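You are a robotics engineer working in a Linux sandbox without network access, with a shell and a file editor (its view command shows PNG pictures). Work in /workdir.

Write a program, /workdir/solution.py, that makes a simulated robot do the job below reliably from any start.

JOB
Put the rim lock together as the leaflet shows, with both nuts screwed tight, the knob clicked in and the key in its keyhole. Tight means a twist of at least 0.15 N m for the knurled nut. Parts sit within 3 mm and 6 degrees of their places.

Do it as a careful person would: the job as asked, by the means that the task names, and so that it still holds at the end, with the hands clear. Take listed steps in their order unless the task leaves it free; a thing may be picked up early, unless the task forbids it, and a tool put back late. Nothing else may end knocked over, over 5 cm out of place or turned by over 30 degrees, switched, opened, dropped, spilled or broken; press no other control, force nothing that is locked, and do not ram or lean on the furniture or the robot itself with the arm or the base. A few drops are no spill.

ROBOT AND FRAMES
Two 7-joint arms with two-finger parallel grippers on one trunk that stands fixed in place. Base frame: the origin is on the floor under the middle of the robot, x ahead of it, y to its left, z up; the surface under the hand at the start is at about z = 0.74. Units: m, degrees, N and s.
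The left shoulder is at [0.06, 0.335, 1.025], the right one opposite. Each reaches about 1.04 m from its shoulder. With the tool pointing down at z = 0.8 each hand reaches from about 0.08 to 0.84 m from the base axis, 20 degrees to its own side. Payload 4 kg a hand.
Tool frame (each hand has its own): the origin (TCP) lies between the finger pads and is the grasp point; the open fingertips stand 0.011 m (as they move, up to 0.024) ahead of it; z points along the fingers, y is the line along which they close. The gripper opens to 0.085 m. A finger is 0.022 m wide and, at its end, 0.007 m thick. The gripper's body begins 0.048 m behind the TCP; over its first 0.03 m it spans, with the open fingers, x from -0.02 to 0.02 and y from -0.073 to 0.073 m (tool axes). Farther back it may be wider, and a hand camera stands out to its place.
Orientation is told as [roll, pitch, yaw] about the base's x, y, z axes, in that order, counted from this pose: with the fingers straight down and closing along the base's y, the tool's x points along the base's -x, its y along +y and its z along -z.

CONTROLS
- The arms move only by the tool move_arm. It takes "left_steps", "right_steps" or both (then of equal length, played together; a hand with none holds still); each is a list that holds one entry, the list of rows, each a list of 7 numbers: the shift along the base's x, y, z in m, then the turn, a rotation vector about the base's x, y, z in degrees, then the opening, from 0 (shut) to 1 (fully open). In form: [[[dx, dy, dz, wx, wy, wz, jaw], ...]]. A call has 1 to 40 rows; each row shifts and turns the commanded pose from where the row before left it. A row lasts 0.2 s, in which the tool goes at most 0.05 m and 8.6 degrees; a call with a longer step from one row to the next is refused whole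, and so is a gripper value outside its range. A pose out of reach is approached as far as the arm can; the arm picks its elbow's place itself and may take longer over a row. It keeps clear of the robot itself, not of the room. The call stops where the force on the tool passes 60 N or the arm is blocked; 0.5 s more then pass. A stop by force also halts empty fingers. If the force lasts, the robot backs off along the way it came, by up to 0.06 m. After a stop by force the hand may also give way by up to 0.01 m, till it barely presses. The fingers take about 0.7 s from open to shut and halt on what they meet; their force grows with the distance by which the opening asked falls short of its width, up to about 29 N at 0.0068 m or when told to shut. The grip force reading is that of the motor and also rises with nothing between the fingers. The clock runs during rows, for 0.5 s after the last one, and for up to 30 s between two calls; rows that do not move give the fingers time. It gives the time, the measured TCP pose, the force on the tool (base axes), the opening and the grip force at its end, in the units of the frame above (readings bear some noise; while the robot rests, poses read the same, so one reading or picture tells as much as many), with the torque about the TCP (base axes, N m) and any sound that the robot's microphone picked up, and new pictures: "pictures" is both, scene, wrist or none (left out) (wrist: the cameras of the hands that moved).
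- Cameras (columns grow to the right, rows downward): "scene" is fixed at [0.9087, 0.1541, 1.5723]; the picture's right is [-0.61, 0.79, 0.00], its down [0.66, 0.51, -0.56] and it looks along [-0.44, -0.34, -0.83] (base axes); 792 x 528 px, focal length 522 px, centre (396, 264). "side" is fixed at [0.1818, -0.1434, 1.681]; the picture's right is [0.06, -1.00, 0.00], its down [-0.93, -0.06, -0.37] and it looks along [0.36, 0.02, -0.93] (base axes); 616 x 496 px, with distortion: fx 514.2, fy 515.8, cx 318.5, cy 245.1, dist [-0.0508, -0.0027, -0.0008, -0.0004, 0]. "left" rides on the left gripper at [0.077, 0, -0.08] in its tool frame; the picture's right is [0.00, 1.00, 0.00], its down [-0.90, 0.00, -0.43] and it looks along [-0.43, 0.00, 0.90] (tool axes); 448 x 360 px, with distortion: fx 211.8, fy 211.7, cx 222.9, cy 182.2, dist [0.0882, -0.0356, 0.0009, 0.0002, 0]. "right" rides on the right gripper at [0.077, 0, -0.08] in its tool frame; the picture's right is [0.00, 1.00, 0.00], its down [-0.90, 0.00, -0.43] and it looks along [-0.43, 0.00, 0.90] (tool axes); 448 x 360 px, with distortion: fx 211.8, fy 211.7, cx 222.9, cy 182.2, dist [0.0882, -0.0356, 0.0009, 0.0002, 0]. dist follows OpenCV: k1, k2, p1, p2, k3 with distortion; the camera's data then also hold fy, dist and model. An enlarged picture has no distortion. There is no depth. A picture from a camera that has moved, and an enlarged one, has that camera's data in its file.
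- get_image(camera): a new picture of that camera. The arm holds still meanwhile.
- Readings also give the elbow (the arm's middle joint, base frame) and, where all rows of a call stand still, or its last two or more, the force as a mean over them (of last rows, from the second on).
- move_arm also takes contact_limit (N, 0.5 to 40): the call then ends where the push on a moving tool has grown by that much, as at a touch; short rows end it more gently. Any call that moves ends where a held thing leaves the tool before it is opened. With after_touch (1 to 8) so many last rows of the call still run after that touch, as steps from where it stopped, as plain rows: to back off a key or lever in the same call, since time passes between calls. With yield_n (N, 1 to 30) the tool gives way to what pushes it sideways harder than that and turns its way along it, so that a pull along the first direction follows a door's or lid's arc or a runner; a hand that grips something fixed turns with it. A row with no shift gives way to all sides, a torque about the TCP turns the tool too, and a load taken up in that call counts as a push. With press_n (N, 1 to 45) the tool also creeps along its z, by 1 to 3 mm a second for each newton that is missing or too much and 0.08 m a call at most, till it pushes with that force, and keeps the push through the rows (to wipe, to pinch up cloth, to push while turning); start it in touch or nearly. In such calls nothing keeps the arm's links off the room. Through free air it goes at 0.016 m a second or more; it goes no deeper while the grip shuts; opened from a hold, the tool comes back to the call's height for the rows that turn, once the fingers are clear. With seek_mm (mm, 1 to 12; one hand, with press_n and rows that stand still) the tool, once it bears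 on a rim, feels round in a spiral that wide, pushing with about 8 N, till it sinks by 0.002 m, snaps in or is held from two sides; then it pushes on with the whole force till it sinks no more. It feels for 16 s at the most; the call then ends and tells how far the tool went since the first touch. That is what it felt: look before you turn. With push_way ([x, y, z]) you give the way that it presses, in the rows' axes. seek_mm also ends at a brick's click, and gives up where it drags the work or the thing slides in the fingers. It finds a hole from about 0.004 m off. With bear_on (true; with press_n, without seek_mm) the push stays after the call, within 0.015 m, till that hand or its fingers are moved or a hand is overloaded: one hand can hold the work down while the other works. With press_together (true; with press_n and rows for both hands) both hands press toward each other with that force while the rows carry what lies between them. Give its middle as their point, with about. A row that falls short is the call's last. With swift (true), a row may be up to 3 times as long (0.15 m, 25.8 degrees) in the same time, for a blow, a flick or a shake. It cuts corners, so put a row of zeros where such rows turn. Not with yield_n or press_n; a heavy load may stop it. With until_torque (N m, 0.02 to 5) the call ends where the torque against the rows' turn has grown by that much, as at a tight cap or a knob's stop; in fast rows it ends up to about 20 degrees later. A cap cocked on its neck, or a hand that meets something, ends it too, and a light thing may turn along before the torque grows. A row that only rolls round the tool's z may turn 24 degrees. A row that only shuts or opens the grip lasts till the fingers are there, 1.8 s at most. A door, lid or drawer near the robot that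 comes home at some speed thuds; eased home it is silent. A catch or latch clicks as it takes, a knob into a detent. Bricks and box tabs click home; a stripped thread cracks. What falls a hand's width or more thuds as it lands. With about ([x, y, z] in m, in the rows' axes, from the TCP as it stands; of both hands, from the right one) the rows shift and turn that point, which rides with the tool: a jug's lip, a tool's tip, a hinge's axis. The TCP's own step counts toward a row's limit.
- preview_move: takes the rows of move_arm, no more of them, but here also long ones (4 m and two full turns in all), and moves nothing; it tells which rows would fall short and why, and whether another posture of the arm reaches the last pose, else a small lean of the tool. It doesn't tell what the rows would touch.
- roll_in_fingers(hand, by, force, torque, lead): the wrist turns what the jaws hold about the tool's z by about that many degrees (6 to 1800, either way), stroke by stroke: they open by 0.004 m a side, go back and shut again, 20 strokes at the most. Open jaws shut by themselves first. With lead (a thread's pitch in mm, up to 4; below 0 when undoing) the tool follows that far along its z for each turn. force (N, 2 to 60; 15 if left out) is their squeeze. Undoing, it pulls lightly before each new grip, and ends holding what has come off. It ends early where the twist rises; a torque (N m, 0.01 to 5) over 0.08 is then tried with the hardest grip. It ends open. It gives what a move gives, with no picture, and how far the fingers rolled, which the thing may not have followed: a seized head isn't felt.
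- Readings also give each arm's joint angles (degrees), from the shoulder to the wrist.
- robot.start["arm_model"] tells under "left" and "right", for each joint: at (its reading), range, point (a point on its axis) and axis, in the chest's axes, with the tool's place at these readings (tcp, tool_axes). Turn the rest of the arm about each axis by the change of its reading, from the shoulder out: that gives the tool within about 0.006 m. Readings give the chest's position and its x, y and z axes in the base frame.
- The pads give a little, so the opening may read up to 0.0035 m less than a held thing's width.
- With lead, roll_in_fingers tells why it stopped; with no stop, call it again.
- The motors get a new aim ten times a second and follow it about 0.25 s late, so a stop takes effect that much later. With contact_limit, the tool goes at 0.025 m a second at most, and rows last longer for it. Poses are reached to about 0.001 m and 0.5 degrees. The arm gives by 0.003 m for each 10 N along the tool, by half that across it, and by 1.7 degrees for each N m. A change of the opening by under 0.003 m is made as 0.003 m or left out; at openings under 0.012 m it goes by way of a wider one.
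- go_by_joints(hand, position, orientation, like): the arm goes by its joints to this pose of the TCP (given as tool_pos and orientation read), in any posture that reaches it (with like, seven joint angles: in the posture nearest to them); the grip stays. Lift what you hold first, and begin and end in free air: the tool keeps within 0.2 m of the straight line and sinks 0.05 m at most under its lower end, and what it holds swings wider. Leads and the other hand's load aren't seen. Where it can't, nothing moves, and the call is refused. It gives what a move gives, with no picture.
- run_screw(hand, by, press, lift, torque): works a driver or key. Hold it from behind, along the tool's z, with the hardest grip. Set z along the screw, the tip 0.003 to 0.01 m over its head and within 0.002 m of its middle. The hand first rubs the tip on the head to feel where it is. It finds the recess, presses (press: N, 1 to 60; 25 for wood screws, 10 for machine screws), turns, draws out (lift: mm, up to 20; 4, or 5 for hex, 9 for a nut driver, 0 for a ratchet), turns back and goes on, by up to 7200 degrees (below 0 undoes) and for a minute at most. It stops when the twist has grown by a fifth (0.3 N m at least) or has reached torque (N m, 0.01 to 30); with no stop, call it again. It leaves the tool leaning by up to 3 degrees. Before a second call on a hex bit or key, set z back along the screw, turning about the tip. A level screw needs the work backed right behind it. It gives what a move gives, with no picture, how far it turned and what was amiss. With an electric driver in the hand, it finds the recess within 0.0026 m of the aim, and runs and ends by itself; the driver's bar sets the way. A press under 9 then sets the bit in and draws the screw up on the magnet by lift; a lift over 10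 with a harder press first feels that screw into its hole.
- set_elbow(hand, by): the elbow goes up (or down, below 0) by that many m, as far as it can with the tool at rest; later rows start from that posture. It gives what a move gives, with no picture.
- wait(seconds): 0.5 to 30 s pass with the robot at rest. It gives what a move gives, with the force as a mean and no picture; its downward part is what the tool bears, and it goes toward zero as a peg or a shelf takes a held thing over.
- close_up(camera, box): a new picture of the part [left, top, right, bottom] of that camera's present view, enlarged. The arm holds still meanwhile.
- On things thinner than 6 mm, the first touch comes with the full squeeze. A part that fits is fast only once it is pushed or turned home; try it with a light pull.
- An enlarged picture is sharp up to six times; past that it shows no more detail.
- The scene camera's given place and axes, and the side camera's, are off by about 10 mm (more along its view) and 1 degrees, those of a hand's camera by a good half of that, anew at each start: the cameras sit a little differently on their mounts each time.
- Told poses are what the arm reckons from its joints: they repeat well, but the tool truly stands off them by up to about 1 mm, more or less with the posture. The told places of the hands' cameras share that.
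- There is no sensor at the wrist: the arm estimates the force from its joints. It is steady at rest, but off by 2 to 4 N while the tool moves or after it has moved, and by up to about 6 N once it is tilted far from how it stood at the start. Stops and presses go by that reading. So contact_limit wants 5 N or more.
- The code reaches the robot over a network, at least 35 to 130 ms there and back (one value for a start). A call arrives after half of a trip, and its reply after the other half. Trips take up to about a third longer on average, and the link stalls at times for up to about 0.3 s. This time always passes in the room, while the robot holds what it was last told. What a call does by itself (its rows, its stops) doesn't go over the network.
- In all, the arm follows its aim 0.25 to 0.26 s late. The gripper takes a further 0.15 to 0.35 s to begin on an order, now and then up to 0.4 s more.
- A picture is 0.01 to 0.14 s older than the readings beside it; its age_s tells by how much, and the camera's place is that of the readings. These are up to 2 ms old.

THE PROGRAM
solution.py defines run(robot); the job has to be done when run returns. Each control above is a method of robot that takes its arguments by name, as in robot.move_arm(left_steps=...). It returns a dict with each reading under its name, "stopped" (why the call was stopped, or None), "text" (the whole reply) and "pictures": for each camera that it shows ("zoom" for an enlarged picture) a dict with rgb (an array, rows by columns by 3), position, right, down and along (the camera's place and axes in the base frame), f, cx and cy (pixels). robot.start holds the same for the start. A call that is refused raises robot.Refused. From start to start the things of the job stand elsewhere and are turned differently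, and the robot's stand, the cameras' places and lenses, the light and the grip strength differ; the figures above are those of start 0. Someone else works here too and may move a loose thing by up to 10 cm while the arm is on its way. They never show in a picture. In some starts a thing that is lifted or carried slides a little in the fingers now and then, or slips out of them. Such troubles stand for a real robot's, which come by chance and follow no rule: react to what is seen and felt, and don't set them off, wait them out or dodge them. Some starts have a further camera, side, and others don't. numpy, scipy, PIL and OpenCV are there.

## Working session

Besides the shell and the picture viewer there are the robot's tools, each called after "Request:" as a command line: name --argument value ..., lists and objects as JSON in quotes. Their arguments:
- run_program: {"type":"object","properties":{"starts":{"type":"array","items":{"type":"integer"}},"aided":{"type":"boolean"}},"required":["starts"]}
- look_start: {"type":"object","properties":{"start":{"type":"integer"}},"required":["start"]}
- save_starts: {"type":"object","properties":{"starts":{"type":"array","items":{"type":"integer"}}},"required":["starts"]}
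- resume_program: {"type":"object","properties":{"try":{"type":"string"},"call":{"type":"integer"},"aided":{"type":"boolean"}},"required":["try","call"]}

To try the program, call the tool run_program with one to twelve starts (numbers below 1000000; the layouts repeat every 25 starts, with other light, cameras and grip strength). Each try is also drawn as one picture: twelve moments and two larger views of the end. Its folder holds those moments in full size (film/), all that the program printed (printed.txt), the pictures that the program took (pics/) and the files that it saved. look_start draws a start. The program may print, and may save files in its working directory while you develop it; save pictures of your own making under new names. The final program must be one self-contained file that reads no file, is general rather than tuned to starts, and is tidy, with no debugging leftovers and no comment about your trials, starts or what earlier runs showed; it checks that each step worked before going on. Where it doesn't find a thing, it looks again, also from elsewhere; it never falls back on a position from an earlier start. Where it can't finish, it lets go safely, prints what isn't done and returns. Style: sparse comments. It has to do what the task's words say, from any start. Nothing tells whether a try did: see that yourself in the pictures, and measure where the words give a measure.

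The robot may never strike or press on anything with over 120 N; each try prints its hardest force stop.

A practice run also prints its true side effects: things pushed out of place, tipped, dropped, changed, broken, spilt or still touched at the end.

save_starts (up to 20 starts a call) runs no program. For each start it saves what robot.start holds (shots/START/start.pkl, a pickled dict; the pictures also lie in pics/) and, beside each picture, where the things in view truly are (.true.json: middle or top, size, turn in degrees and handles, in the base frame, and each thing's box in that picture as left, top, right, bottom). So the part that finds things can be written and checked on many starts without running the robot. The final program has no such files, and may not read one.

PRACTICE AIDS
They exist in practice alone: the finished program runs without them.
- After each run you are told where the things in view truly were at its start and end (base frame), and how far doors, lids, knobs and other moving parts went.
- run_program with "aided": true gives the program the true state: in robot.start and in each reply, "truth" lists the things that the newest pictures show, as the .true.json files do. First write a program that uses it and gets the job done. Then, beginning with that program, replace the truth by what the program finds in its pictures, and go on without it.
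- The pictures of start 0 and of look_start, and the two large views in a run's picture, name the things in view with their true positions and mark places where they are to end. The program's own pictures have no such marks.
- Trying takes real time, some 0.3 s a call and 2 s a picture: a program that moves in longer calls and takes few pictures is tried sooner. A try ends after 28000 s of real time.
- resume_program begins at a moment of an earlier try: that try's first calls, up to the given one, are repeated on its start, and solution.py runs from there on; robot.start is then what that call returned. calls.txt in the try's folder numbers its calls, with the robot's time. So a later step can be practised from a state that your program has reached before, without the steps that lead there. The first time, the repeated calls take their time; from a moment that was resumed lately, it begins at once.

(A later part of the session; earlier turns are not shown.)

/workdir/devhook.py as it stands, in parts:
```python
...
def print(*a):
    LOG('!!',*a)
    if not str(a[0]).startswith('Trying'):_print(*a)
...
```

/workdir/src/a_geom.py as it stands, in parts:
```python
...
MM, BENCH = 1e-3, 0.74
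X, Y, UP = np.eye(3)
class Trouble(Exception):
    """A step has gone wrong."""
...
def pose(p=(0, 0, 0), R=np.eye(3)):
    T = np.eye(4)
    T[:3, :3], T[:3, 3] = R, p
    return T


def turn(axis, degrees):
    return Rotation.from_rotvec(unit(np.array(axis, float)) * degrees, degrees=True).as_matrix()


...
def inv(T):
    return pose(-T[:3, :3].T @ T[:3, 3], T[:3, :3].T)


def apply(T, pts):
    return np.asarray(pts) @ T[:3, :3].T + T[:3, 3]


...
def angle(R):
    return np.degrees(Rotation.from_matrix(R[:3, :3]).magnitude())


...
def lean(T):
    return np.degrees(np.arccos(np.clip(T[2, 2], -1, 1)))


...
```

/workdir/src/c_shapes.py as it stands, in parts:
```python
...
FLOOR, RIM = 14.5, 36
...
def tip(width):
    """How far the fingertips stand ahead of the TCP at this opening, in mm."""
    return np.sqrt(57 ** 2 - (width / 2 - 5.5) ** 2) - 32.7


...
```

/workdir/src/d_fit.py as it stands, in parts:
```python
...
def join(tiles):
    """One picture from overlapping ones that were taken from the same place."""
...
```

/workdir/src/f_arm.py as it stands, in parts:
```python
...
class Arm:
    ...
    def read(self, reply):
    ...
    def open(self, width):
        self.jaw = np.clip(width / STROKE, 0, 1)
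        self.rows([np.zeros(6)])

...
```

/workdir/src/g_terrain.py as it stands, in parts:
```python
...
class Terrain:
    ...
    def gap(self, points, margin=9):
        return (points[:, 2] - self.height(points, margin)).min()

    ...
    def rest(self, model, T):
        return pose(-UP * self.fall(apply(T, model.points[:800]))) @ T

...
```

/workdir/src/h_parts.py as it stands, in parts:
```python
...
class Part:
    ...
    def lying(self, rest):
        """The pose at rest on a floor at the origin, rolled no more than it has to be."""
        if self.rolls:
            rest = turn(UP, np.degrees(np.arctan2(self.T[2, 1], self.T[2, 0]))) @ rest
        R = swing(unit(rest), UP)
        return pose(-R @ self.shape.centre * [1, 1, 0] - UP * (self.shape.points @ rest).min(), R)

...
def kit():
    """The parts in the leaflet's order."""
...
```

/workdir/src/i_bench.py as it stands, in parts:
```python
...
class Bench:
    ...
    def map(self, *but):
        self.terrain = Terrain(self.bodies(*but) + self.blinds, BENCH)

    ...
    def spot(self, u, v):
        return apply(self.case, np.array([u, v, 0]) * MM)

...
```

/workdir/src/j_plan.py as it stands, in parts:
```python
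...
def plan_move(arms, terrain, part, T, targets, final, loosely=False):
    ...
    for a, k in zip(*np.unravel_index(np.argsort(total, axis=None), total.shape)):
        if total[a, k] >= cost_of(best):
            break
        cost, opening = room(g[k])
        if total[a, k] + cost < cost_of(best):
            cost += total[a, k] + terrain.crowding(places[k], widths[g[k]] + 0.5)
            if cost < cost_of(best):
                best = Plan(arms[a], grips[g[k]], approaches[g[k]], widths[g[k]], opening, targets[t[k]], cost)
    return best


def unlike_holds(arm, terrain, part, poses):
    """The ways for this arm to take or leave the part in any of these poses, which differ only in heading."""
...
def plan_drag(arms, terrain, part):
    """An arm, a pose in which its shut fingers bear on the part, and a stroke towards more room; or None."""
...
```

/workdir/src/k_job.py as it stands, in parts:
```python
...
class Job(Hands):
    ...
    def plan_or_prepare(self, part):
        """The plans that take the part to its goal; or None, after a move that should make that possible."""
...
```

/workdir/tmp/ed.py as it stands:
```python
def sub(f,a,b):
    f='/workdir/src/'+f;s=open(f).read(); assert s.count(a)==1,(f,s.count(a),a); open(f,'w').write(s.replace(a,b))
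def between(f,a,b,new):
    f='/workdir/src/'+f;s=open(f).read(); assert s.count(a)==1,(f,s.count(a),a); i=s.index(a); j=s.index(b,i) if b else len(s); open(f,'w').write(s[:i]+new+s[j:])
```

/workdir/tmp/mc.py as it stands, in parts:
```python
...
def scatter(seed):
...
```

```bash
cd /workdir; cat src/b_mesh.py src/c_shapes.py
```

```text
# Shapes, in mm. A solid is a stack of rings; a model is a list of solids.

DARK, STEEL, BRASS, BLUE, WOOD = range(5)


def circle(x, y, r, n=24):
    a = np.arange(n) * 2 * np.pi / n
    return np.c_[x + r * np.cos(a), y + r * np.sin(a)]


def rect(x0, x1, y0, y1):
    return np.array([[x0, y0], [x1, y0], [x1, y1], [x0, y1]], float)


def ring(outline, z):
    return np.c_[outline, np.full(len(outline), z)]


def prism(colour, outline, z0, z1, *holes):
    loops = [np.array(outline, float)] + [np.array(h, float)[::-1] for h in holes]
    return colour, [np.array([ring(o, z0), ring(o, z1)]) for o in loops]


def box(colour, x0, x1, y0, y1, z0, z1, *holes):
    return prism(colour, rect(x0, x1, y0, y1), z0, z1, *holes)


def lathe(colour, x, y, profile, *holes, n=24):
    bores = prism(colour, [], profile[0][1], profile[-1][1], *holes)[1][1:] if holes else []
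    return colour, [np.array([ring(circle(x, y, r, n), z) for r, z in profile])] + bores


def wire(colour, path, r, across):
    t = unit(np.gradient(path, axis=0))
    a = unit(np.cross(t, across))
    c = circle(0, 0, r, 12)
    return colour, [path[:, None] + c[:, :1] * a[:, None] + c[:, 1:] * np.cross(t, a)[:, None]]


def moved(solid, T):
    return solid[0], [apply(T, r * MM) / MM for r in solid[1]]


class Model:
    """Faces for ray casting, and points along every edge that can show in a picture."""

    def __init__(self, solids, spacing=0.8):
        self.solids, self.faces = [], []
        edges = []
        for colour, stacks in solids:
            stacks = [s * MM for s in stacks]
            caps = [unit(np.cross(r, np.roll(r, -1, 0)).sum(0)) for r in (stacks[0][0], stacks[0][-1])]
            caps[0] = -caps[0]
            tris, normals, signs, starts = [], [], [], []
            for s in stacks:
                nxt = np.roll(s, -1, 1)
                n = unit(np.cross(nxt[1:] - s[:-1], s[1:] - nxt[:-1]))
                around = np.concatenate([np.broadcast_to(caps[0], n[:1].shape), n,
                                         np.broadcast_to(caps[1], n[:1].shape)])
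                for e in ((s, nxt, around[:-1], around[1:]), (s[:-1], s[1:], np.roll(n, 1, 1), n)):
                    edges.append(np.stack(e, 2).reshape(-1, 4, 3))
                quads = np.stack([s[:-1], nxt[:-1], nxt[1:], s[:-1], nxt[1:], s[1:]], 2).reshape(-1, 3, 3)
                starts += range(len(signs), len(signs) + len(quads), 2)
                tris.append(quads)
                normals += list(n.reshape(-1, 3))
                signs += [1] * len(quads)
            self.faces += [stacks[0][[0, -1]], tris[0]]
            for end, n in zip((0, -1), caps):
                rim = np.concatenate([np.stack([s[end], np.roll(s[end], -1, 0)], 1) for s in stacks])
                hub = np.broadcast_to(stacks[0][end].mean(0), (len(rim), 1, 3))
                area = np.cross(rim[:, 0] - hub[:, 0], rim[:, 1] - hub[:, 0]) @ n
                starts.append(len(signs))
                tris.append(np.concatenate([hub, rim], 1))
                normals.append(n)
                signs += list(np.sign(area) * (1 if end else -1))
            tris = np.concatenate(tris)
            lo, hi = tris.min((0, 1)), tris.max((0, 1))
            self.solids.append((colour, tris, np.array(signs, np.int8), np.array(starts), np.array(normals), lo, hi))
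        self.edges = np.concatenate(edges)
        a, b, n1, n2 = self.edges.transpose(1, 0, 2)
        bend = (n1 * n2).sum(1)
        length = np.linalg.norm(b - a, axis=1)
        count = np.where((bend < 0.9999) & (length > 0.2 * MM), np.ceil(length / (spacing * MM)), 0).astype(int)
        k = np.repeat(np.arange(len(a)), count)
        order = np.random.default_rng(0).permutation(len(k))
        t = ((np.arange(len(k)) - (np.cumsum(count) - count)[k] + 0.5) / count[k])[order]
        k = k[order]
        self.edge, self.frac = k, t
        self.points = a[k] + t[:, None] * (b - a)[k]
        self.tangent, self.n1, self.n2 = unit(b - a)[k], n1[k], n2[k]
        self.sharp = bend[k] < np.cos(np.radians(38))
        self.lo = np.min([s[5] for s in self.solids], 0)
        self.hi = np.max([s[6] for s in self.solids], 0)
        self.centre = (self.lo + self.hi) / 2
        self.corners = np.array(list(itertools.product(*zip(self.lo, self.hi))))
        self.radius = np.linalg.norm(self.points - self.centre, axis=1).max()

    def cast(self, eye, rays):
        """Per ray: the first hit, in lengths of that ray, and the colour there."""
        depth, colours = np.full(len(rays), np.inf), np.full(len(rays), -1)
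        step = 1 / np.where(np.abs(rays) < 1e-12, 1e-12, rays)
        for colour, tris, signs, starts, normals, lo, hi in self.solids:
            t0, t1 = (lo - eye) * step, (hi - eye) * step
            k = np.flatnonzero(np.minimum(t0, t1).max(1) <= np.maximum(t0, t1).min(1))
            if not len(k):
                continue
            v = tris - eye
            d = rays[k].astype(np.float32)
            sides = [d @ np.cross(v[:, i - 1], v[:, i]).T.astype(np.float32) > 0 for i in range(3)]
            inside = (sides[0] == sides[1]) & (sides[1] == sides[2])
            hit = np.add.reduceat(inside * signs, starts, axis=1) > 0
            offset = (v[starts, 0] * normals).sum(1)
            i, j = np.nonzero(hit & (offset < 0))
            t = offset[j] / np.minimum((rays[k[i]] * normals[j]).sum(1), -1e-12)
            first = np.full(len(rays), np.inf)
            np.minimum.at(first, k[i], t)
            colours[first < depth] = colour
            depth = np.minimum(depth, first)
        return depth, colours

    def outline(self, eye):
        """The edge points that are creases or silhouettes as seen from eye."""
        to_eye = eye - self.points
        f1, f2 = (to_eye * self.n1).sum(1) > 0, (to_eye * self.n2).sum(1) > 0
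        return np.flatnonzero((f1 != f2) | (self.sharp & f1))


def cast(bodies, eye, rays):
    depth, colours = np.full(len(rays), np.inf), np.full(len(rays), -1)
    for model, T in bodies:
        d, c = model.cast(apply(inv(T), eye), rays @ T[:3, :3])
        colours = np.where(d < depth, c, colours)
        depth = np.minimum(depth, d)
    return depth, colours


def in_sight(bodies, eye, points, slack=0.6 * MM):
    rays = points - eye
    return cast(bodies, eye, rays)[0] > 1 - slack / np.linalg.norm(rays, axis=1)


# The kit. In the case's frame x points to the bolts' openings, y to the latch's side, and z = 0 on the bench.

FLOOR, RIM = 14.5, 36
POSTS, PINS, HUB, KEYHOLE = [(-58, -34), (58, 2)], [(0, -24), (26, -24)], (-24, 2), (16, -1)
PITCH, THREAD, TIGHT = 3.51, 1, 0.3


def case_shape(closed=False):
    inner = [(-72.1, -49.1), (72.1, -49.1), (72.1, -35.8), (75, -35.8), (75, -12.2), (72.1, -12.2), (72.1, 17.4),
             (75, 17.4), (75, 36.8), (72.1, 36.8), (72.1, 49.1), (-72.1, 49.1)]
    wall = [(75, 36.8), (75, 52), (-75, 52), (-75, -52), (75, -52), (75, -35.8), (72.1, -35.8), (72.1, -49.1),
            (-72.1, -49.1), (-72.1, 49.1), (72.1, 49.1), (72.1, 36.8)]
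    lugs = [(x, y, 20.4) for x in (-66, -46) for y in (20.1, 34.2)] + [(2.2, y, 21.5) for y in (21.1, 33.3)]
    outside = [box(WOOD, -81.8, 64.9, -65.6, 65.6, 0, 11.5),
               *[lathe(STEEL, *p, [(3, 35.8), (3, 45.2), (2, 46.3)], n=16) for p in POSTS]]
    if closed:
        return Model([*outside, box(DARK, -75, 75, -52, 52, 11.5, RIM), *[moved(s, at(z=RIM)) for s in cover_solids()]])
    return Model([
        *outside, prism(DARK, inner, 11.5, FLOOR, circle(*HUB, 6.8), circle(*KEYHOLE, 3.8)),
        prism(DARK, wall, 11.5, RIM), box(DARK, 72.1, 75, -12.2, 17.4, 11.5, RIM),
        *[lathe(DARK, *p, [(4.5, FLOOR), (4.5, 35.8)]) for p in POSTS],
        *[lathe(DARK, *p, [(3, FLOOR), (3, 28.6), (1.4, 30.7)], n=16) for p in PINS],
        lathe(DARK, -17.8, 15.6, [(2, FLOOR), (2, 21.2), (0.5, 23.2)], n=12),
        *[box(DARK, x - 2.7, x + 2.7, y - 1.4, y + 1.4, FLOOR, top) for x, y, top in lugs]])


def lever_board_shape():
    return Model([
        box(WOOD, -49.5, 49.5, -62, 62, 0, 7.6), box(WOOD, 19, 43, 4, 39.5, 7.6, 11.4, circle(31, 16, 6.7)),
        *[box(WOOD, -37, 7.4, y - 5.8, y + 5.8, 7.6, 17) for y in (0, -38)],
        *[box(WOOD, x - 2.7, x + 2.7, y - 1.4, y + 1.4, 7.6, 14) for x in (-27.2, -7.3) for y in (32.9, 46.8)]])


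def key_board_shape():
    return Model([
        box(WOOD, -49.5, 46, -61.6, 61.6, 0, 7.6),
        box(WOOD, -34, -6.2, 12.2, 39.9, 7.6, 38.7, rect(-24.9, -15.7, 21.5, 30.7)),
        box(WOOD, 13.8, 45.5, 14.2, 37.9, 7.6, 31.7, rect(22, 37.6, 22.4, 30.1)),
        *[lathe(WOOD, x, -31.8, [(2.5, 7.6), (2.5, 15), (1, 17)], n=12) for x in (-24.4, 22.5)]])


def leaflet_shape():
    """Its foot, and the lowest row of its panels."""
    lines = [(-210, 210, 0, 94), (-201, 201, 7.5, 7.6), (85, 163, 14, 76)]
    lines += [(x, x + 0.1, 7.5, 93) for x in (-201, -99, 53, 201)]
    return Model([moved(box(WOOD, *b, -0.2, 0), pose(R=turn([1, 0, 0], 62))) for b in lines], 3)


def leaflet_room():
    """Steps that hold the whole leaflet."""
    return Model([box(WOOD, -215, 215, z * 0.53 - 5, 200, 0, z + 12) for z in range(0, 270, 12)], 50)


def surroundings():
    """Room for what stands on either side of the work place, and the bench's edges."""
    return Model([box(WOOD, -700, -292, -52, 82, 0, 76), box(WOOD, -700, -305, -72, 96, 0, 25),
                  box(WOOD, -700, -297, -162, -102, 0, 50),
                  box(WOOD, -700, -430, -260, 200, 0, 60), box(WOOD, 320, 700, 200, 500, 0, 280),
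                  box(WOOD, 320, 700, -420, -275, 0, 150), box(WOOD, 258, 273, -260, 400, -1, 0),
                  box(WOOD, -700, 320, -420, -257, -1, 0)], 50)


def spring_shape():
    turns = np.linspace(-4.9, 4.9, 148)
    z = np.interp(turns, [-4.9, -4.2, 4.2, 4.9], [-15.6, -4.2 * PITCH, 4.2 * PITCH, 15.6])
    path = np.c_[4.4 * np.cos(2 * np.pi * turns), 4.4 * np.sin(2 * np.pi * turns), z]
    return Model([wire(STEEL, path, 0.55, UP)])


def latch_shape():
    bar = [(-63.8, -12.9), (-55.1, -12.9), (-55.1, -3.8), (32, -3.8), (32, 3.8), (-63.8, 3.8)]
    head = [(32, -8.7), (50.9, -8.7), (61.9, 6.6), (61.9, 8.8), (32, 8.8)]
    return Model([prism(STEEL, bar, 0, 10.4), prism(BRASS, head, 0, 14)])


def follower_shape():
    square = rect(-4.3, 4.3, -4.3, 4.3)
    return Model([lathe(BRASS, 0, 0, [(6, 0), (6, 2.7)], square),
                  lathe(BRASS, 0, 0, [(8.9, 2.7), (8.9, 19.6), (8.4, 20.3)], square),
                  box(BRASS, -3.3, 3.3, 8.2, 18.2, 2.7, 10.6)])


def dead_bolt_shape():
    return Model([box(STEEL, -9.7, 52.4, -9.8, 9.8, 0, 5.7, circle(0, 0, 3.6), circle(26, 0, 3.6)),
                  box(STEEL, 52.4, 75.8, -10.8, 10.8, 0, 14)])


def lever_shape(colour, side):
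    outline = [(-8.9, -4.8), (-8, -6.9), (-5.8, -8.2), (5.9, -9.9), (34, -9.9), (35.4, -9.4), (35.9, -7.9), (35.9, 8),
               (35.5, 9.4), (34, 9.9), (18.2, 9.9), (5.8, 7.8), (-5.4, 7.8), (-7.6, 7.1), (-8.9, 4.7)]
    gate = np.array([(12, 1.4), (22.5, 1.4), (22.5, -3.6), (29.6, -3.6), (29.6, 3.6), (23.1, 3.6), (23.1, 4.6),
                     (12, 4.6)])
    return Model([prism(colour, outline, 0, 4, circle(0, 0, 3.5), (gate * [1, side])[::side])])


def cover_solids():
    keyhole = np.r_[circle(*KEYHOLE, 3.5)[3:-2], [(18.9, -3), (28.3, -3), (28.3, 1), (18.9, 1)]]
    return [box(DARK, -75, 75, -52, 52, 0, 2, keyhole, circle(*HUB, 6.2), *[circle(*p, 3.5) for p in POSTS]),
            lathe(DARK, *HUB, [(13, 2), (13, 14)], circle(*HUB, 6.2), n=32)]


def nut_shape():
    bore = circle(0, 0, 3.1)
    return Model([lathe(BRASS, 0, 0, [(7, 0), (7, 5)], bore),
                  lathe(BRASS, 0, 0, [(12.6, 5), (12.6, 10.5), (11.6, 12.9)], bore, n=32)])


def knob_shape():
    profile = [(11, 30), (11, 34), (7.5, 37), (7.5, 44), (16, 47.3), (22, 55), (22, 61.5), (17.3, 68.5), (8, 71.4),
               (1, 72)]
    return Model([box(STEEL, -3.8, 3.8, -3.8, 3.8, 0, 30), lathe(BRASS, 0, 0, profile, n=32)])


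def key_shape():
    a = np.linspace(-np.pi / 2, 1.5 * np.pi, 25)
    return Model([lathe(STEEL, 0, 0, [(3, 0), (3, 44.1), (4, 44.8), (4, 46.7), (2.8, 50.8)], n=16),
                  box(STEEL, 2.6, 11.2, -1.5, 1.5, 4.1, 14.5),
                  wire(STEEL, np.c_[10.5 * np.cos(a), 0 * a, 59.9 + 9.3 * np.sin(a)], 2.15, [0, 1, 0])])


def tip(width):
    """How far the fingertips stand ahead of the TCP at this opening, in mm."""
    return np.sqrt(57 ** 2 - (width / 2 - 5.5) ** 2) - 32.7


def hand_blocks(width):
    w, t = width / 2, tip(width)
    right = [(-11, 11, w, w + 7, t - 38, t), (-7.5, 7.5, w + 7, w + 13.5, t - 38, t - 6.5)]
    fingers = right + [(x0, x1, -y1, -y0, z0, z1) for x0, x1, y0, y1, z0, z1 in right]
    steps = (15, w + 33, t - 55, t - 38), (20, 0.71 * w + 45, t - 72, t - 55), (20, 0.3 * w + 62, -100, t - 72)
    links = [(-x, x, -y, y, z0, z1) for x, y, z0, z1 in steps]
    rest = [(-55, 40, -42, 42, -170, -85), (57, 99, -18, 18, -125, -80), (40, 86, -45, 45, -175, -125),
            (-50, 50, -50, 50, -370, -170)]
    return fingers, links, rest


def skin(blocks, spacing):
    points = []
    for b in blocks:
        ends = np.reshape(b, (3, 2))
        grid = np.stack(np.meshgrid(*[np.linspace(lo, hi, int((hi - lo) / spacing) + 2) for lo, hi in ends]), -1)
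        points.append(grid[((grid == ends[:, 0]) | (grid == ends[:, 1])).any(-1)])
    return np.concatenate(points) * MM


@functools.cache
def hand_points(width):
    fingers, links, rest = hand_blocks(width)
    return skin(fingers, 3.5), np.r_[skin(links, 9), skin(rest, 16)]


@functools.cache
def hand_shape(width):
    """What the hand hides; one can see between the fingers' links."""
    fingers, links, _ = hand_blocks(width)
    sides = [(x0, x1, *ys, z0, z1) for x0, x1, y0, y1, z0, z1 in links[:2]
             for ys in ((y0, -width / 2 - 1), (width / 2 + 1, y1))]
    return Model([box(DARK, *(np.array(b) + [-1, 1, -.3, .3, 0, 1])) for b in fingers + sides + links[2:]], spacing=50)
```

```bash
cd /workdir; export OMP_NUM_THREADS=1 OPENBLAS_NUM_THREADS=1
python3 - <<'E'
exec(open('tmp/ed.py').read())
sub('j_plan.py',"    return best\ndef plan_drag","    return best\n\n\ndef plan_drag")
E
cat tmp/mc.py | head -40; sed -n 1,30p dev.py
cat > tmp/mc2.py <<'E'
from tmp.mc import *
# every part in every rest, earlier parts placed
def simulate(b,p,n=7):
    out=[]
    b.locate=lambda p:0
    def transfer(p,plans,final=False):
        for q in plans:
            out.append('%s%s:%s %.1f w%.0f+%.0f t%d/%d s%d %s>%s'%('' if final else '=' if plans[1:] else '~',p.name[-5:],q.arm.side[0],q.cost,q.width,q.opening-q.width,180-lean(p.T@q.approach),180-lean(q.target@q.grip),angle(inv(q.grip)@q.approach),(1e3*apply(q.grip,UP*tip(q.width)*MM)).round().astype(int),q.target[2,:3].round(1)+0));p.T=q.target
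        b.map(p);p.T=b.terrain.rest(p.shape,p.T)
    def drag(p):
        b.map(p);plan=plan_drag(b.arms,b.terrain,p)
        if plan is None:raise Trouble('no drag')
        out.append('DRAG %s %s t%d'%(p.name[-5:],(plan[2]@b.case[:3,:3]*1e3).round(),180-lean(plan[1])));p.T=pose(plan[2])@p.T
    b.transfer=transfer;b.drag=drag
    for _ in range(n):
        try:plan=b.plan_or_prepare(p)
        except Trouble as e:out.append('FAIL %s %s'%(e,apply(inv(b.case),p.centre)*1e3));plan=0;break
        if plan:transfer(p,plan,final=True);break
    if plan is None:out.append('FAIL loop')
    return out
def one(seed,i,k,inside=False):
    r=np.random.default_rng(seed*100+i);b=scatter(seed)
    for p in b.parts[:i]:p.T=b.case@p.goal;p.placed=True
    p=b.parts[i];b.map(p)
    for _ in range(3000):
        u,v=(r.uniform(-70,70),r.uniform(-48,48)) if inside else (r.uniform(-230,230),r.uniform(-200,110))
        p.T=pose(R=turn(UP,r.uniform(0,360)));p.T=pose(b.spot(u,v)+UP*FLOOR*MM*inside,turn(UP,r.uniform(0,360)))@p.lying(p.rests[k])
        if b.terrain.gap(p.points,0 if inside else 2)>-2e-4:break
    else:return ['no room']
    return ['(%.0f,%.0f)'%(u,v)]+simulate(b,p)
if __name__=='__main__':
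  seed=int(sys.argv[1]);inside=sys.argv[2]=='in'
  for i in map(int,sys.argv[3:]):
    for k in range(len(K:=kit()[i].rests)):
        if i==10 and k==0:continue
        t=time.time();o=one(seed,i,k,inside);print(seed,i,K[k].round(1)+0,' | '.join(o),'%.0fs'%(time.time()-t),flush=True)
E
./build; (timeout 500 ./py tmp/mc2.py 1 out 0 1 2 3 4 7 9 10 > tmp/o1.txt 2>&1 &  timeout 500 ./py tmp/mc2.py 2 in 0 1 2 3 4 > tmp/o2.txt 2>&1; wait); cat tmp/o1.txt tmp/o2.txt
```

```text
from dev import *
import time
LOGS=[]
def LOG(*a):LOGS.append(' '.join(map(str,a)))
import dev;dev.LOG=LOG
def scatter(seed):
    r=np.random.default_rng(seed);b=layout(seed%12);C0=b.case
    x,y=[(0.557,-.14),(0.557,-.09),(.557,.01),(.557,.06),(.607,-.14),(.607,.01),(.657,.01),(.657,-.09),(.707,-.14),(.657,.06),(.607,-.04)][r.integers(11)]
    D=pose([x,y,BENCH],turn(UP,-90))@inv(C0)
    b.case=D@C0;b.fixtures=[(m,D@T) for m,T in b.fixtures];b.blinds=[(m,D@T) for m,T in b.blinds]
    for p in b.parts:
        keep='lever' in p.name or 'key' in p.name
        p.holder=p.T=D@p.T if keep else None
    for p in sorted(b.parts,key=lambda p:-p.shape.radius):
        if p.T is not None:continue
        b.map()
        while 1:
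            u,v=r.uniform(-265,265),r.uniform(-235,145)
            if p is b.cover and v>-100:continue
            p.T=pose(R=turn(UP,r.uniform(0,360)));P=pose(b.spot(u,v),turn(UP,r.uniform(0,360)))@p.lying(p.rests[0]);p.T=P
            if np.hypot(*p.centre[:2])>.85:continue
            h=b.terrain.height(p.points,2)
            if b.terrain.gap(p.points,2)>-2e-4:break
            if np.ptp(h)<1e-3 and h.max()<BENCH+.016:p.T=pose(UP*(h.max()-BENCH))@P;break
    return b
def trial(b,show=True,only=None):
    out=[];b.locate=lambda p:0
    def transfer(p,plan,final):
        out.append('%s%s:%s %.1f w%.0f+%.0f t%d/%d s%d'%('' if final else '~',p.name,plan.arm.side[0],plan.cost,plan.width,plan.opening-plan.width,180-lean(p.T@plan.approach),180-lean(plan.target@plan.grip),angle(inv(plan.grip)@plan.approach)) if plan.cost>7 or not final else '')
        p.T=plan.target
        if not final and max(p.rests@p.T[2,:3])<.97 and not p.rolls and p is not b.key:p.T=pose(p.centre*[1,1,0]+UP*BENCH)@p.lying(UP)
    b.transfer=transfer
    for p in b.parts:
        for k in range(6):
            try:plan=b.plan_or_prepare(p)
            except Trouble as e:out.append('FAIL %s %s base %s'%(e,apply(inv(b.case),p.centre)*1e3,p.centre));plan=0;break
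            if plan:transfer(p,plan,True);break
        if plan is None:out.append('FAIL loop '+p.name)
        p.T=b.case@p.goal;p.placed=True
    return [o for o in out if o]
import numpy as np, cv2, pickle, sys, glob, json
np.set_printoptions(precision=3,suppress=True,linewidth=160)
exec(open('/workdir/src/a_geom.py').read())
from tools import montage
def camT(p):
    return pose(p['position'],Rotation.from_matrix(np.array([p['right'],p['down'],p['along']]).T).as_matrix())
def ortho_grid(p,delta,frame,box,z,s=6,grid=5,gamma=1.0,axes=(0,1,2)):
    u0,u1,v0,v1=box
    U,V=np.meshgrid(np.arange(u0,u1,1/s),np.arange(v1,v0,-1/s))
    P=np.zeros(U.shape+(3,));P[...,axes[0]]=U;P[...,axes[1]]=V;P[...,axes[2]]=z
    c=apply(inv(camT(p)@delta)@frame,P*MM)
    x=(p['f']*c[...,0]/c[...,2]+p['cx']).astype('f4');y=(p['f']*c[...,1]/c[...,2]+p['cy']).astype('f4')
    im=cv2.remap(p['rgb'],x,y,cv2.INTER_CUBIC)
    im=(255*(im/255.)**gamma).astype('u1');ov=im.copy()
    for u in range(int(np.ceil(u0/grid))*grid,int(u1),grid):
        cv2.line(ov,(int((u-u0)*s),0),(int((u-u0)*s),im.shape[0]),(255,0,0) if u%(2*grid)==0 else (0,160,255))
    for v in range(int(np.ceil(v0/grid))*grid,int(v1),grid):
        cv2.line(ov,(0,int((v1-v)*s)),(im.shape[1],int((v1-v)*s)),(255,0,0) if v%(2*grid)==0 else (0,160,255))
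    im=cv2.addWeighted(im,0.7,ov,0.3,0)
    for u in range(int(np.ceil(u0/grid/2))*grid*2,int(u1),grid*2):cv2.putText(im,str(u),(int((u-u0)*s)-8,12),0,0.4,(255,0,0))
    for v in range(int(np.ceil(v0/grid/2))*grid*2,int(v1),grid*2):cv2.putText(im,str(v),(0,int((v1-v)*s)+4),0,0.4,(255,0,0))
    return im
import re
for f in sorted(glob.glob('/workdir/src/[b-y]_*.py')):exec(compile(open(f).read(),f,'exec'))
def draw(view,bodies,others=(),k=1,col=(255,0,0)):
    im=cv2.resize(view.rgb,None,fx=k,fy=k,interpolation=cv2.INTER_CUBIC).copy()
    for m,T in bodies:
        i=m.outline(apply(inv(T),view.eye));p=apply(T,m.points[i])
        p=p[view.inside(view.project(p)[0])]
        if not len(p):continue
2056 solution.py
1 0 [1. 0. 0.] (87,-141) | pring:l 1.5 w10+9 t0/0 s0 [-3  0  0]>[1. 0. 0.] 1s
1 0 [0. 0. 1.] (87,-141) | =pring:l 5.4 w10+9 t9/50 s0 [ 4 -1  6]>[ 0.6 -0.2  0.8] | =pring:r 2.5 w10+9 t42/9 s0 [ -1   0 -11]>[1. 0. 0.] | pring:l 1.5 w10+9 t0/0 s0 [-3  0  0]>[1. 0. 0.] 43s
1 1 [0. 0. 1.] (-13,-190) |  bolt:l 1.5 w8+9 t8/8 s0 [10  0  3]>[0. 0. 1.] 1s
1 1 [0. 1. 0.] (-13,-190) | = bolt:l 3.5 w10+9 t18/62 s0 [1 0 5]>[-0.1  0.5  0.8] | = bolt:r 3.2 w8+9 t32/8 s0 [-34   0   3]>[0. 0. 1.] |  bolt:r 1.5 w8+9 t8/8 s0 [10  0  3]>[0. 0. 1.] 8s
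1 1 [ 0. -1.  0.] (-13,-190) | = bolt:l 3.6 w10+9 t18/67 s0 [1 0 5]>[ 0.2 -0.3  0.9] | = bolt:r 3.2 w8+9 t28/8 s0 [-34   0   3]>[0. 0. 1.] |  bolt:r 1.5 w8+9 t8/8 s0 [10  0  3]>[0. 0. 1.] 9s
1 1 [ 0.  0. -1.] (-13,-190) | = bolt:r 3.3 w8+9 t0/87 s0 [18  0  9]>[-0.3 -1.   0. ] | = bolt:l 1.9 w8+9 t92/0 s0 [-18   0   2]>[0. 0. 1.] |  bolt:r 1.6 w8+9 t8/8 s0 [10  0  3]>[0. 0. 1.] 14s
1 2 [0. 0. 1.] (220,-108) | lower:r 2.3 w18+9 t9/8 s0 [ 0  1 14]>[0. 0. 1.] 1s
1 2 [ 0.9 -0.3  0. ] (220,-108) | ~lower:r 8.6 w18+9 t44/44 s0 [ 2 -1 10]>[0. 0. 1.] | lower:l 2.2 w18+9 t8/8 s0 [ 0  1 14]>[0. 0. 1.] 13s
1 2 [-0.9 -0.3  0. ] (220,-108) | ~lower:r 8.6 w18+9 t44/44 s0 [-2 -1 10]>[0. 0. 1.] | lower:l 2.2 w18+9 t8/8 s0 [ 0  1 14]>[0. 0. 1.] 11s
1 2 [ 0.  0. -1.] (220,-108) | =lower:l 4.6 w18+9 t9/84 s0 [ 0 -4  6]>[-1.  -0.1 -0.1] | =lower:r 1.5 w18+9 t95/9 s0 [ 0  1 14]>[0. 0. 1.] | lower:l 2.2 w18+9 t8/8 s0 [ 0  1 14]>[0. 0. 1.] 14s
1 3 [0. 0. 1.] (-86,-130) |  bolt:r 3.5 w20+9 t0/0 s0 [30  0  1]>[0. 0. 1.] 1s
1 3 [0. 1. 0.] (-86,-130) | = bolt:l 3.2 w14+9 t9/41 s0 [63 -5  7]>[-0.5  0.8  0.3] | = bolt:r 1.9 w20+9 t73/0 s0 [18  0  1]>[0. 0. 1.] |  bolt:r 3.7 w20+9 t0/0 s0 [30  0  1]>[0. 0. 1.] 4s
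1 3 [ 0. -1.  0.] (-86,-130) | = bolt:l 3.2 w14+9 t9/62 s0 [63  5  7]>[ 0.3 -0.4  0.9] | = bolt:r 1.9 w20+9 t31/0 s0 [18  0  1]>[0. 0. 1.] |  bolt:r 3.7 w20+9 t0/0 s0 [30  0  1]>[0. 0. 1.] 4s
1 3 [ 0.1  0.  -1. ] (-140,-189) | = bolt:l 3.3 w20+9 t2/87 s0 [33  0  3]>[ 0.8 -0.6  0.1] | = bolt:r 1.7 w22+9 t92/9 s0 [65  0  4]>[0. 0. 1.] |  bolt:l 3.5 w20+9 t0/0 s0 [30  0  1]>[0. 0. 1.] 5s
1 4 [0. 0. 1.] (-62,-118) | lever:l 3.7 w20+9 t0/0 s0 [22  0  1]>[0. 0. 1.] 1s
1 4 [ 0.  0. -1.] (-62,-118) | =lever:r 4.3 w20+9 t9/91 s0 [15  0  2]>[ 0.9 -0.3  0.2] | =lever:l 3.1 w45+9 t79/0 s0 [14  0  1]>[0. 0. 1.] | lever:r 3.7 w20+9 t0/0 s0 [22  0  1]>[0. 0. 1.] 3s
1 7 [0. 0. 1.] (-4,-176) | d nut:r 0.5 w25+9 t0/0 s0 [0 0 4]>[0. 0. 1.] 1s
1 7 [1. 0. 0.] (-4,-176) | =d nut:l 5.9 w14+9 t0/50 s0 [-6  0 -7]>[0.6 0.3 0.7] | =d nut:r 1.9 w25+9 t39/9 s0 [-8  2  9]>[0. 0. 1.] | d nut:r 0.5 w25+9 t0/0 s0 [0 0 4]>[0. 0. 1.] 25s
1 7 [ 0.  0. -1.] (-4,-176) | =d nut:l 5.3 w14+9 t8/84 s0 [5 3 2]>[-0.6 -0.8  0. ] | =d nut:r 0.7 w25+9 t87/0 s0 [0 0 6]>[0. 0. 1.] | d nut:r 0.5 w25+9 t0/0 s0 [0 0 4]>[0. 0. 1.] 54s
1 9 [1.  0.  0.3] (46,-140) |  knob:r 5.3 w44+9 t26/45 s0 [-9  0 49]>[0. 0. 1.] 0s
1 9 [0. 0. 1.] (46,-140) |  knob:r 0.4 w44+9 t0/0 s0 [ 0  0 42]>[0. 0. 1.] 0s
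1 9 [ 0.  0. -1.] (46,-140) | = knob:r 6.5 w44+9 t18/82 s0 [-1  4 61]>[-0.8  0.4 -0.3] | = knob:l 2.8 w44+9 t77/35 s0 [-3  0 51]>[-1.   0.   0.3] |  knob:l 4.4 w44+9 t35/35 s0 [ 7  0 49]>[0. 0. 1.] 15s
1 10 [0. 1. 0.] (100,96) | r key:r 4.9 w6+9 t9/34 s0 [ 0 -1 33]>[0.3 0.9 0.4] | r key:l 0.6 w4+9 t66/8 s0 [-1  0 53]>[0. 0. 1.] 2s
1 10 [ 0. -1.  0.] (100,96) | r key:r 4.7 w6+9 t0/60 s0 [ 0  3 29]>[-0.3 -0.5  0.8] | r key:l 0.6 w4+9 t42/8 s0 [-1  0 53]>[0. 0. 1.] 2s
2 0 [1. 0. 0.] (10,5) | pring:l 4.5 w10+4 t0/0 s0 [-3  0  0]>[1. 0. 0.] 1s
2 0 [0. 0. 1.] (21,16) | =pring:r 4.9 w10+9 t8/53 s0 [4 0 6]>[0.6 0.3 0.7] | =pring:l 3.6 w10+9 t39/10 s0 [  0   0 -13]>[1. 0. 0.] | pring:l 1.5 w10+9 t0/0 s0 [-3  0  0]>[1. 0. 0.] 41s
2 1 [0. 0. 1.] (67,27) | ~ bolt:r 4.1 w18+9 t0/0 s0 [42  0  3]>[0. 0. 1.] |  bolt:l 1.5 w8+9 t8/8 s0 [10  0  3]>[0. 0. 1.] 2s
2 1 [0. 1. 0.] (62,-19) | = bolt:r 12.0 w14+6 t35/45 s0 [52 -1  7]>[-0.2  0.7  0.7] | = bolt:l 3.7 w8+9 t49/36 s0 [-10   0   8]>[0. 0. 1.] |  bolt:l 1.6 w8+9 t8/8 s0 [10  0  3]>[0. 0. 1.] 4s
2 1 [ 0. -1.  0.] (67,27) | = bolt:r 6.7 w14+9 t0/27 s0 [44  7  7]>[-0.2 -0.9  0.4] | = bolt:l 1.1 w8+9 t63/9 s0 [-2  0  3]>[0. 0. 1.] |  bolt:l 1.6 w8+9 t9/8 s0 [10  0  3]>[0. 0. 1.] 4s
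2 1 [ 0.  0. -1.] (16,-12) | = bolt:l 5.5 w8+9 t0/85 s0 [-36   0   9]>[-0.1  1.  -0.1] | = bolt:r 0.1 w8+9 t94/0 s0 [8 0 2]>[0. 0. 1.] |  bolt:l 1.8 w8+9 t8/8 s0 [10  0  3]>[0. 0. 1.] 6s
2 2 [0. 0. 1.] (-22,-5) | lower:l 2.2 w18+9 t9/8 s0 [-1  0 14]>[0. 0. 1.] 1s
2 2 [ 0.9 -0.3  0. ] (-22,-5) | ~lower:l 12.8 w18+6 t36/54 s0 [ 1  0 10]>[0. 0. 1.] | lower:l 2.0 w18+9 t8/8 s0 [ 0  1 14]>[0. 0. 1.] 9s
2 2 [-0.9 -0.3  0. ] (-22,-5) | ~lower:r 10.9 w18+9 t35/53 s0 [-2 -1 10]>[0. 0. 1.] | lower:l 2.2 w18+9 t8/8 s0 [ 0  1 14]>[0. 0. 1.] 9s
2 2 [ 0.  0. -1.] (-22,-5) | =lower:l 5.6 w18+9 t0/87 s0 [0 0 8]>[-0.9 -0.4  0. ] | =lower:r 1.4 w18+9 t92/0 s0 [ 0  0 12]>[0. 0. 1.] | lower:l 2.1 w18+9 t9/8 s0 [-1  1 14]>[0. 0. 1.] 13s
2 3 [0. 0. 1.] (29,-24) |  bolt:l 6.8 w20+4 t0/0 s0 [40  0  1]>[0. 0. 1.] 1s
2 3 [0. 1. 0.] (39,-15) | ~ bolt:l 7.3 w14+21 t36/36 s19 [55  4  7]>[0. 1. 0.] | = bolt:l 3.2 w14+9 t9/38 s0 [63 -5  7]>[0.3 0.7 0.6] | = bolt:r 1.9 w20+9 t54/0 s0 [18  0  1]>[0. 0. 1.] |  bolt:l 3.7 w20+9 t0/0 s0 [30  0  1]>[0. 0. 1.] 13s
2 3 [ 0. -1.  0.] (-10,-13) | ~ bolt:l 3.8 w14+4 t8/8 s0 [79  0  7]>[ 0. -1.  0.] | = bolt:l 3.2 w14+9 t9/62 s0 [63  5  7]>[ 0.3 -0.4  0.9] | = bolt:r 1.9 w20+9 t31/0 s0 [18  0  1]>[0. 0. 1.] |  bolt:l 3.7 w20+9 t0/0 s0 [30  0  1]>[0. 0. 1.] 13s
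2 3 [ 0.1  0.  -1. ] (-21,-22) | FAIL no drag [-21.434 -21.762  19.145] 18s
2 4 [0. 0. 1.] (-42,-15) | DRAG lever [ -0. -10.   0.] t0 | ~lever:l 8.9 w20+11 t9/8 s19 [7 0 2]>[0. 0. 1.] | lever:l 3.8 w45+9 t0/0 s0 [14  0  1]>[0. 0. 1.] 10s
2 4 [ 0.  0. -1.] (-28,-27) | DRAG lever [-14.  14.  -0.] t0 | ~lever:l 8.1 w45+6 t9/9 s0 [14  2  2]>[ 0.  0. -1.] | =lever:l 4.3 w20+9 t9/78 s0 [15  0  2]>[0.9 0.3 0. ] | =lever:r 3.1 w45+9 t92/0 s0 [14  0  1]>[0. 0. 1.] | lever:l 3.7 w20+9 t0/0 s0 [22  0  1]>[0. 0. 1.] 13s
```

```bash
cd /workdir; cp -r src src_v4; ./build devhook.py; df -h . | tail -1; du -sh runs
```

```text
2125 solution.py
/dev/vda        252G  4.8G   77G   6% /
3.0G	runs
```

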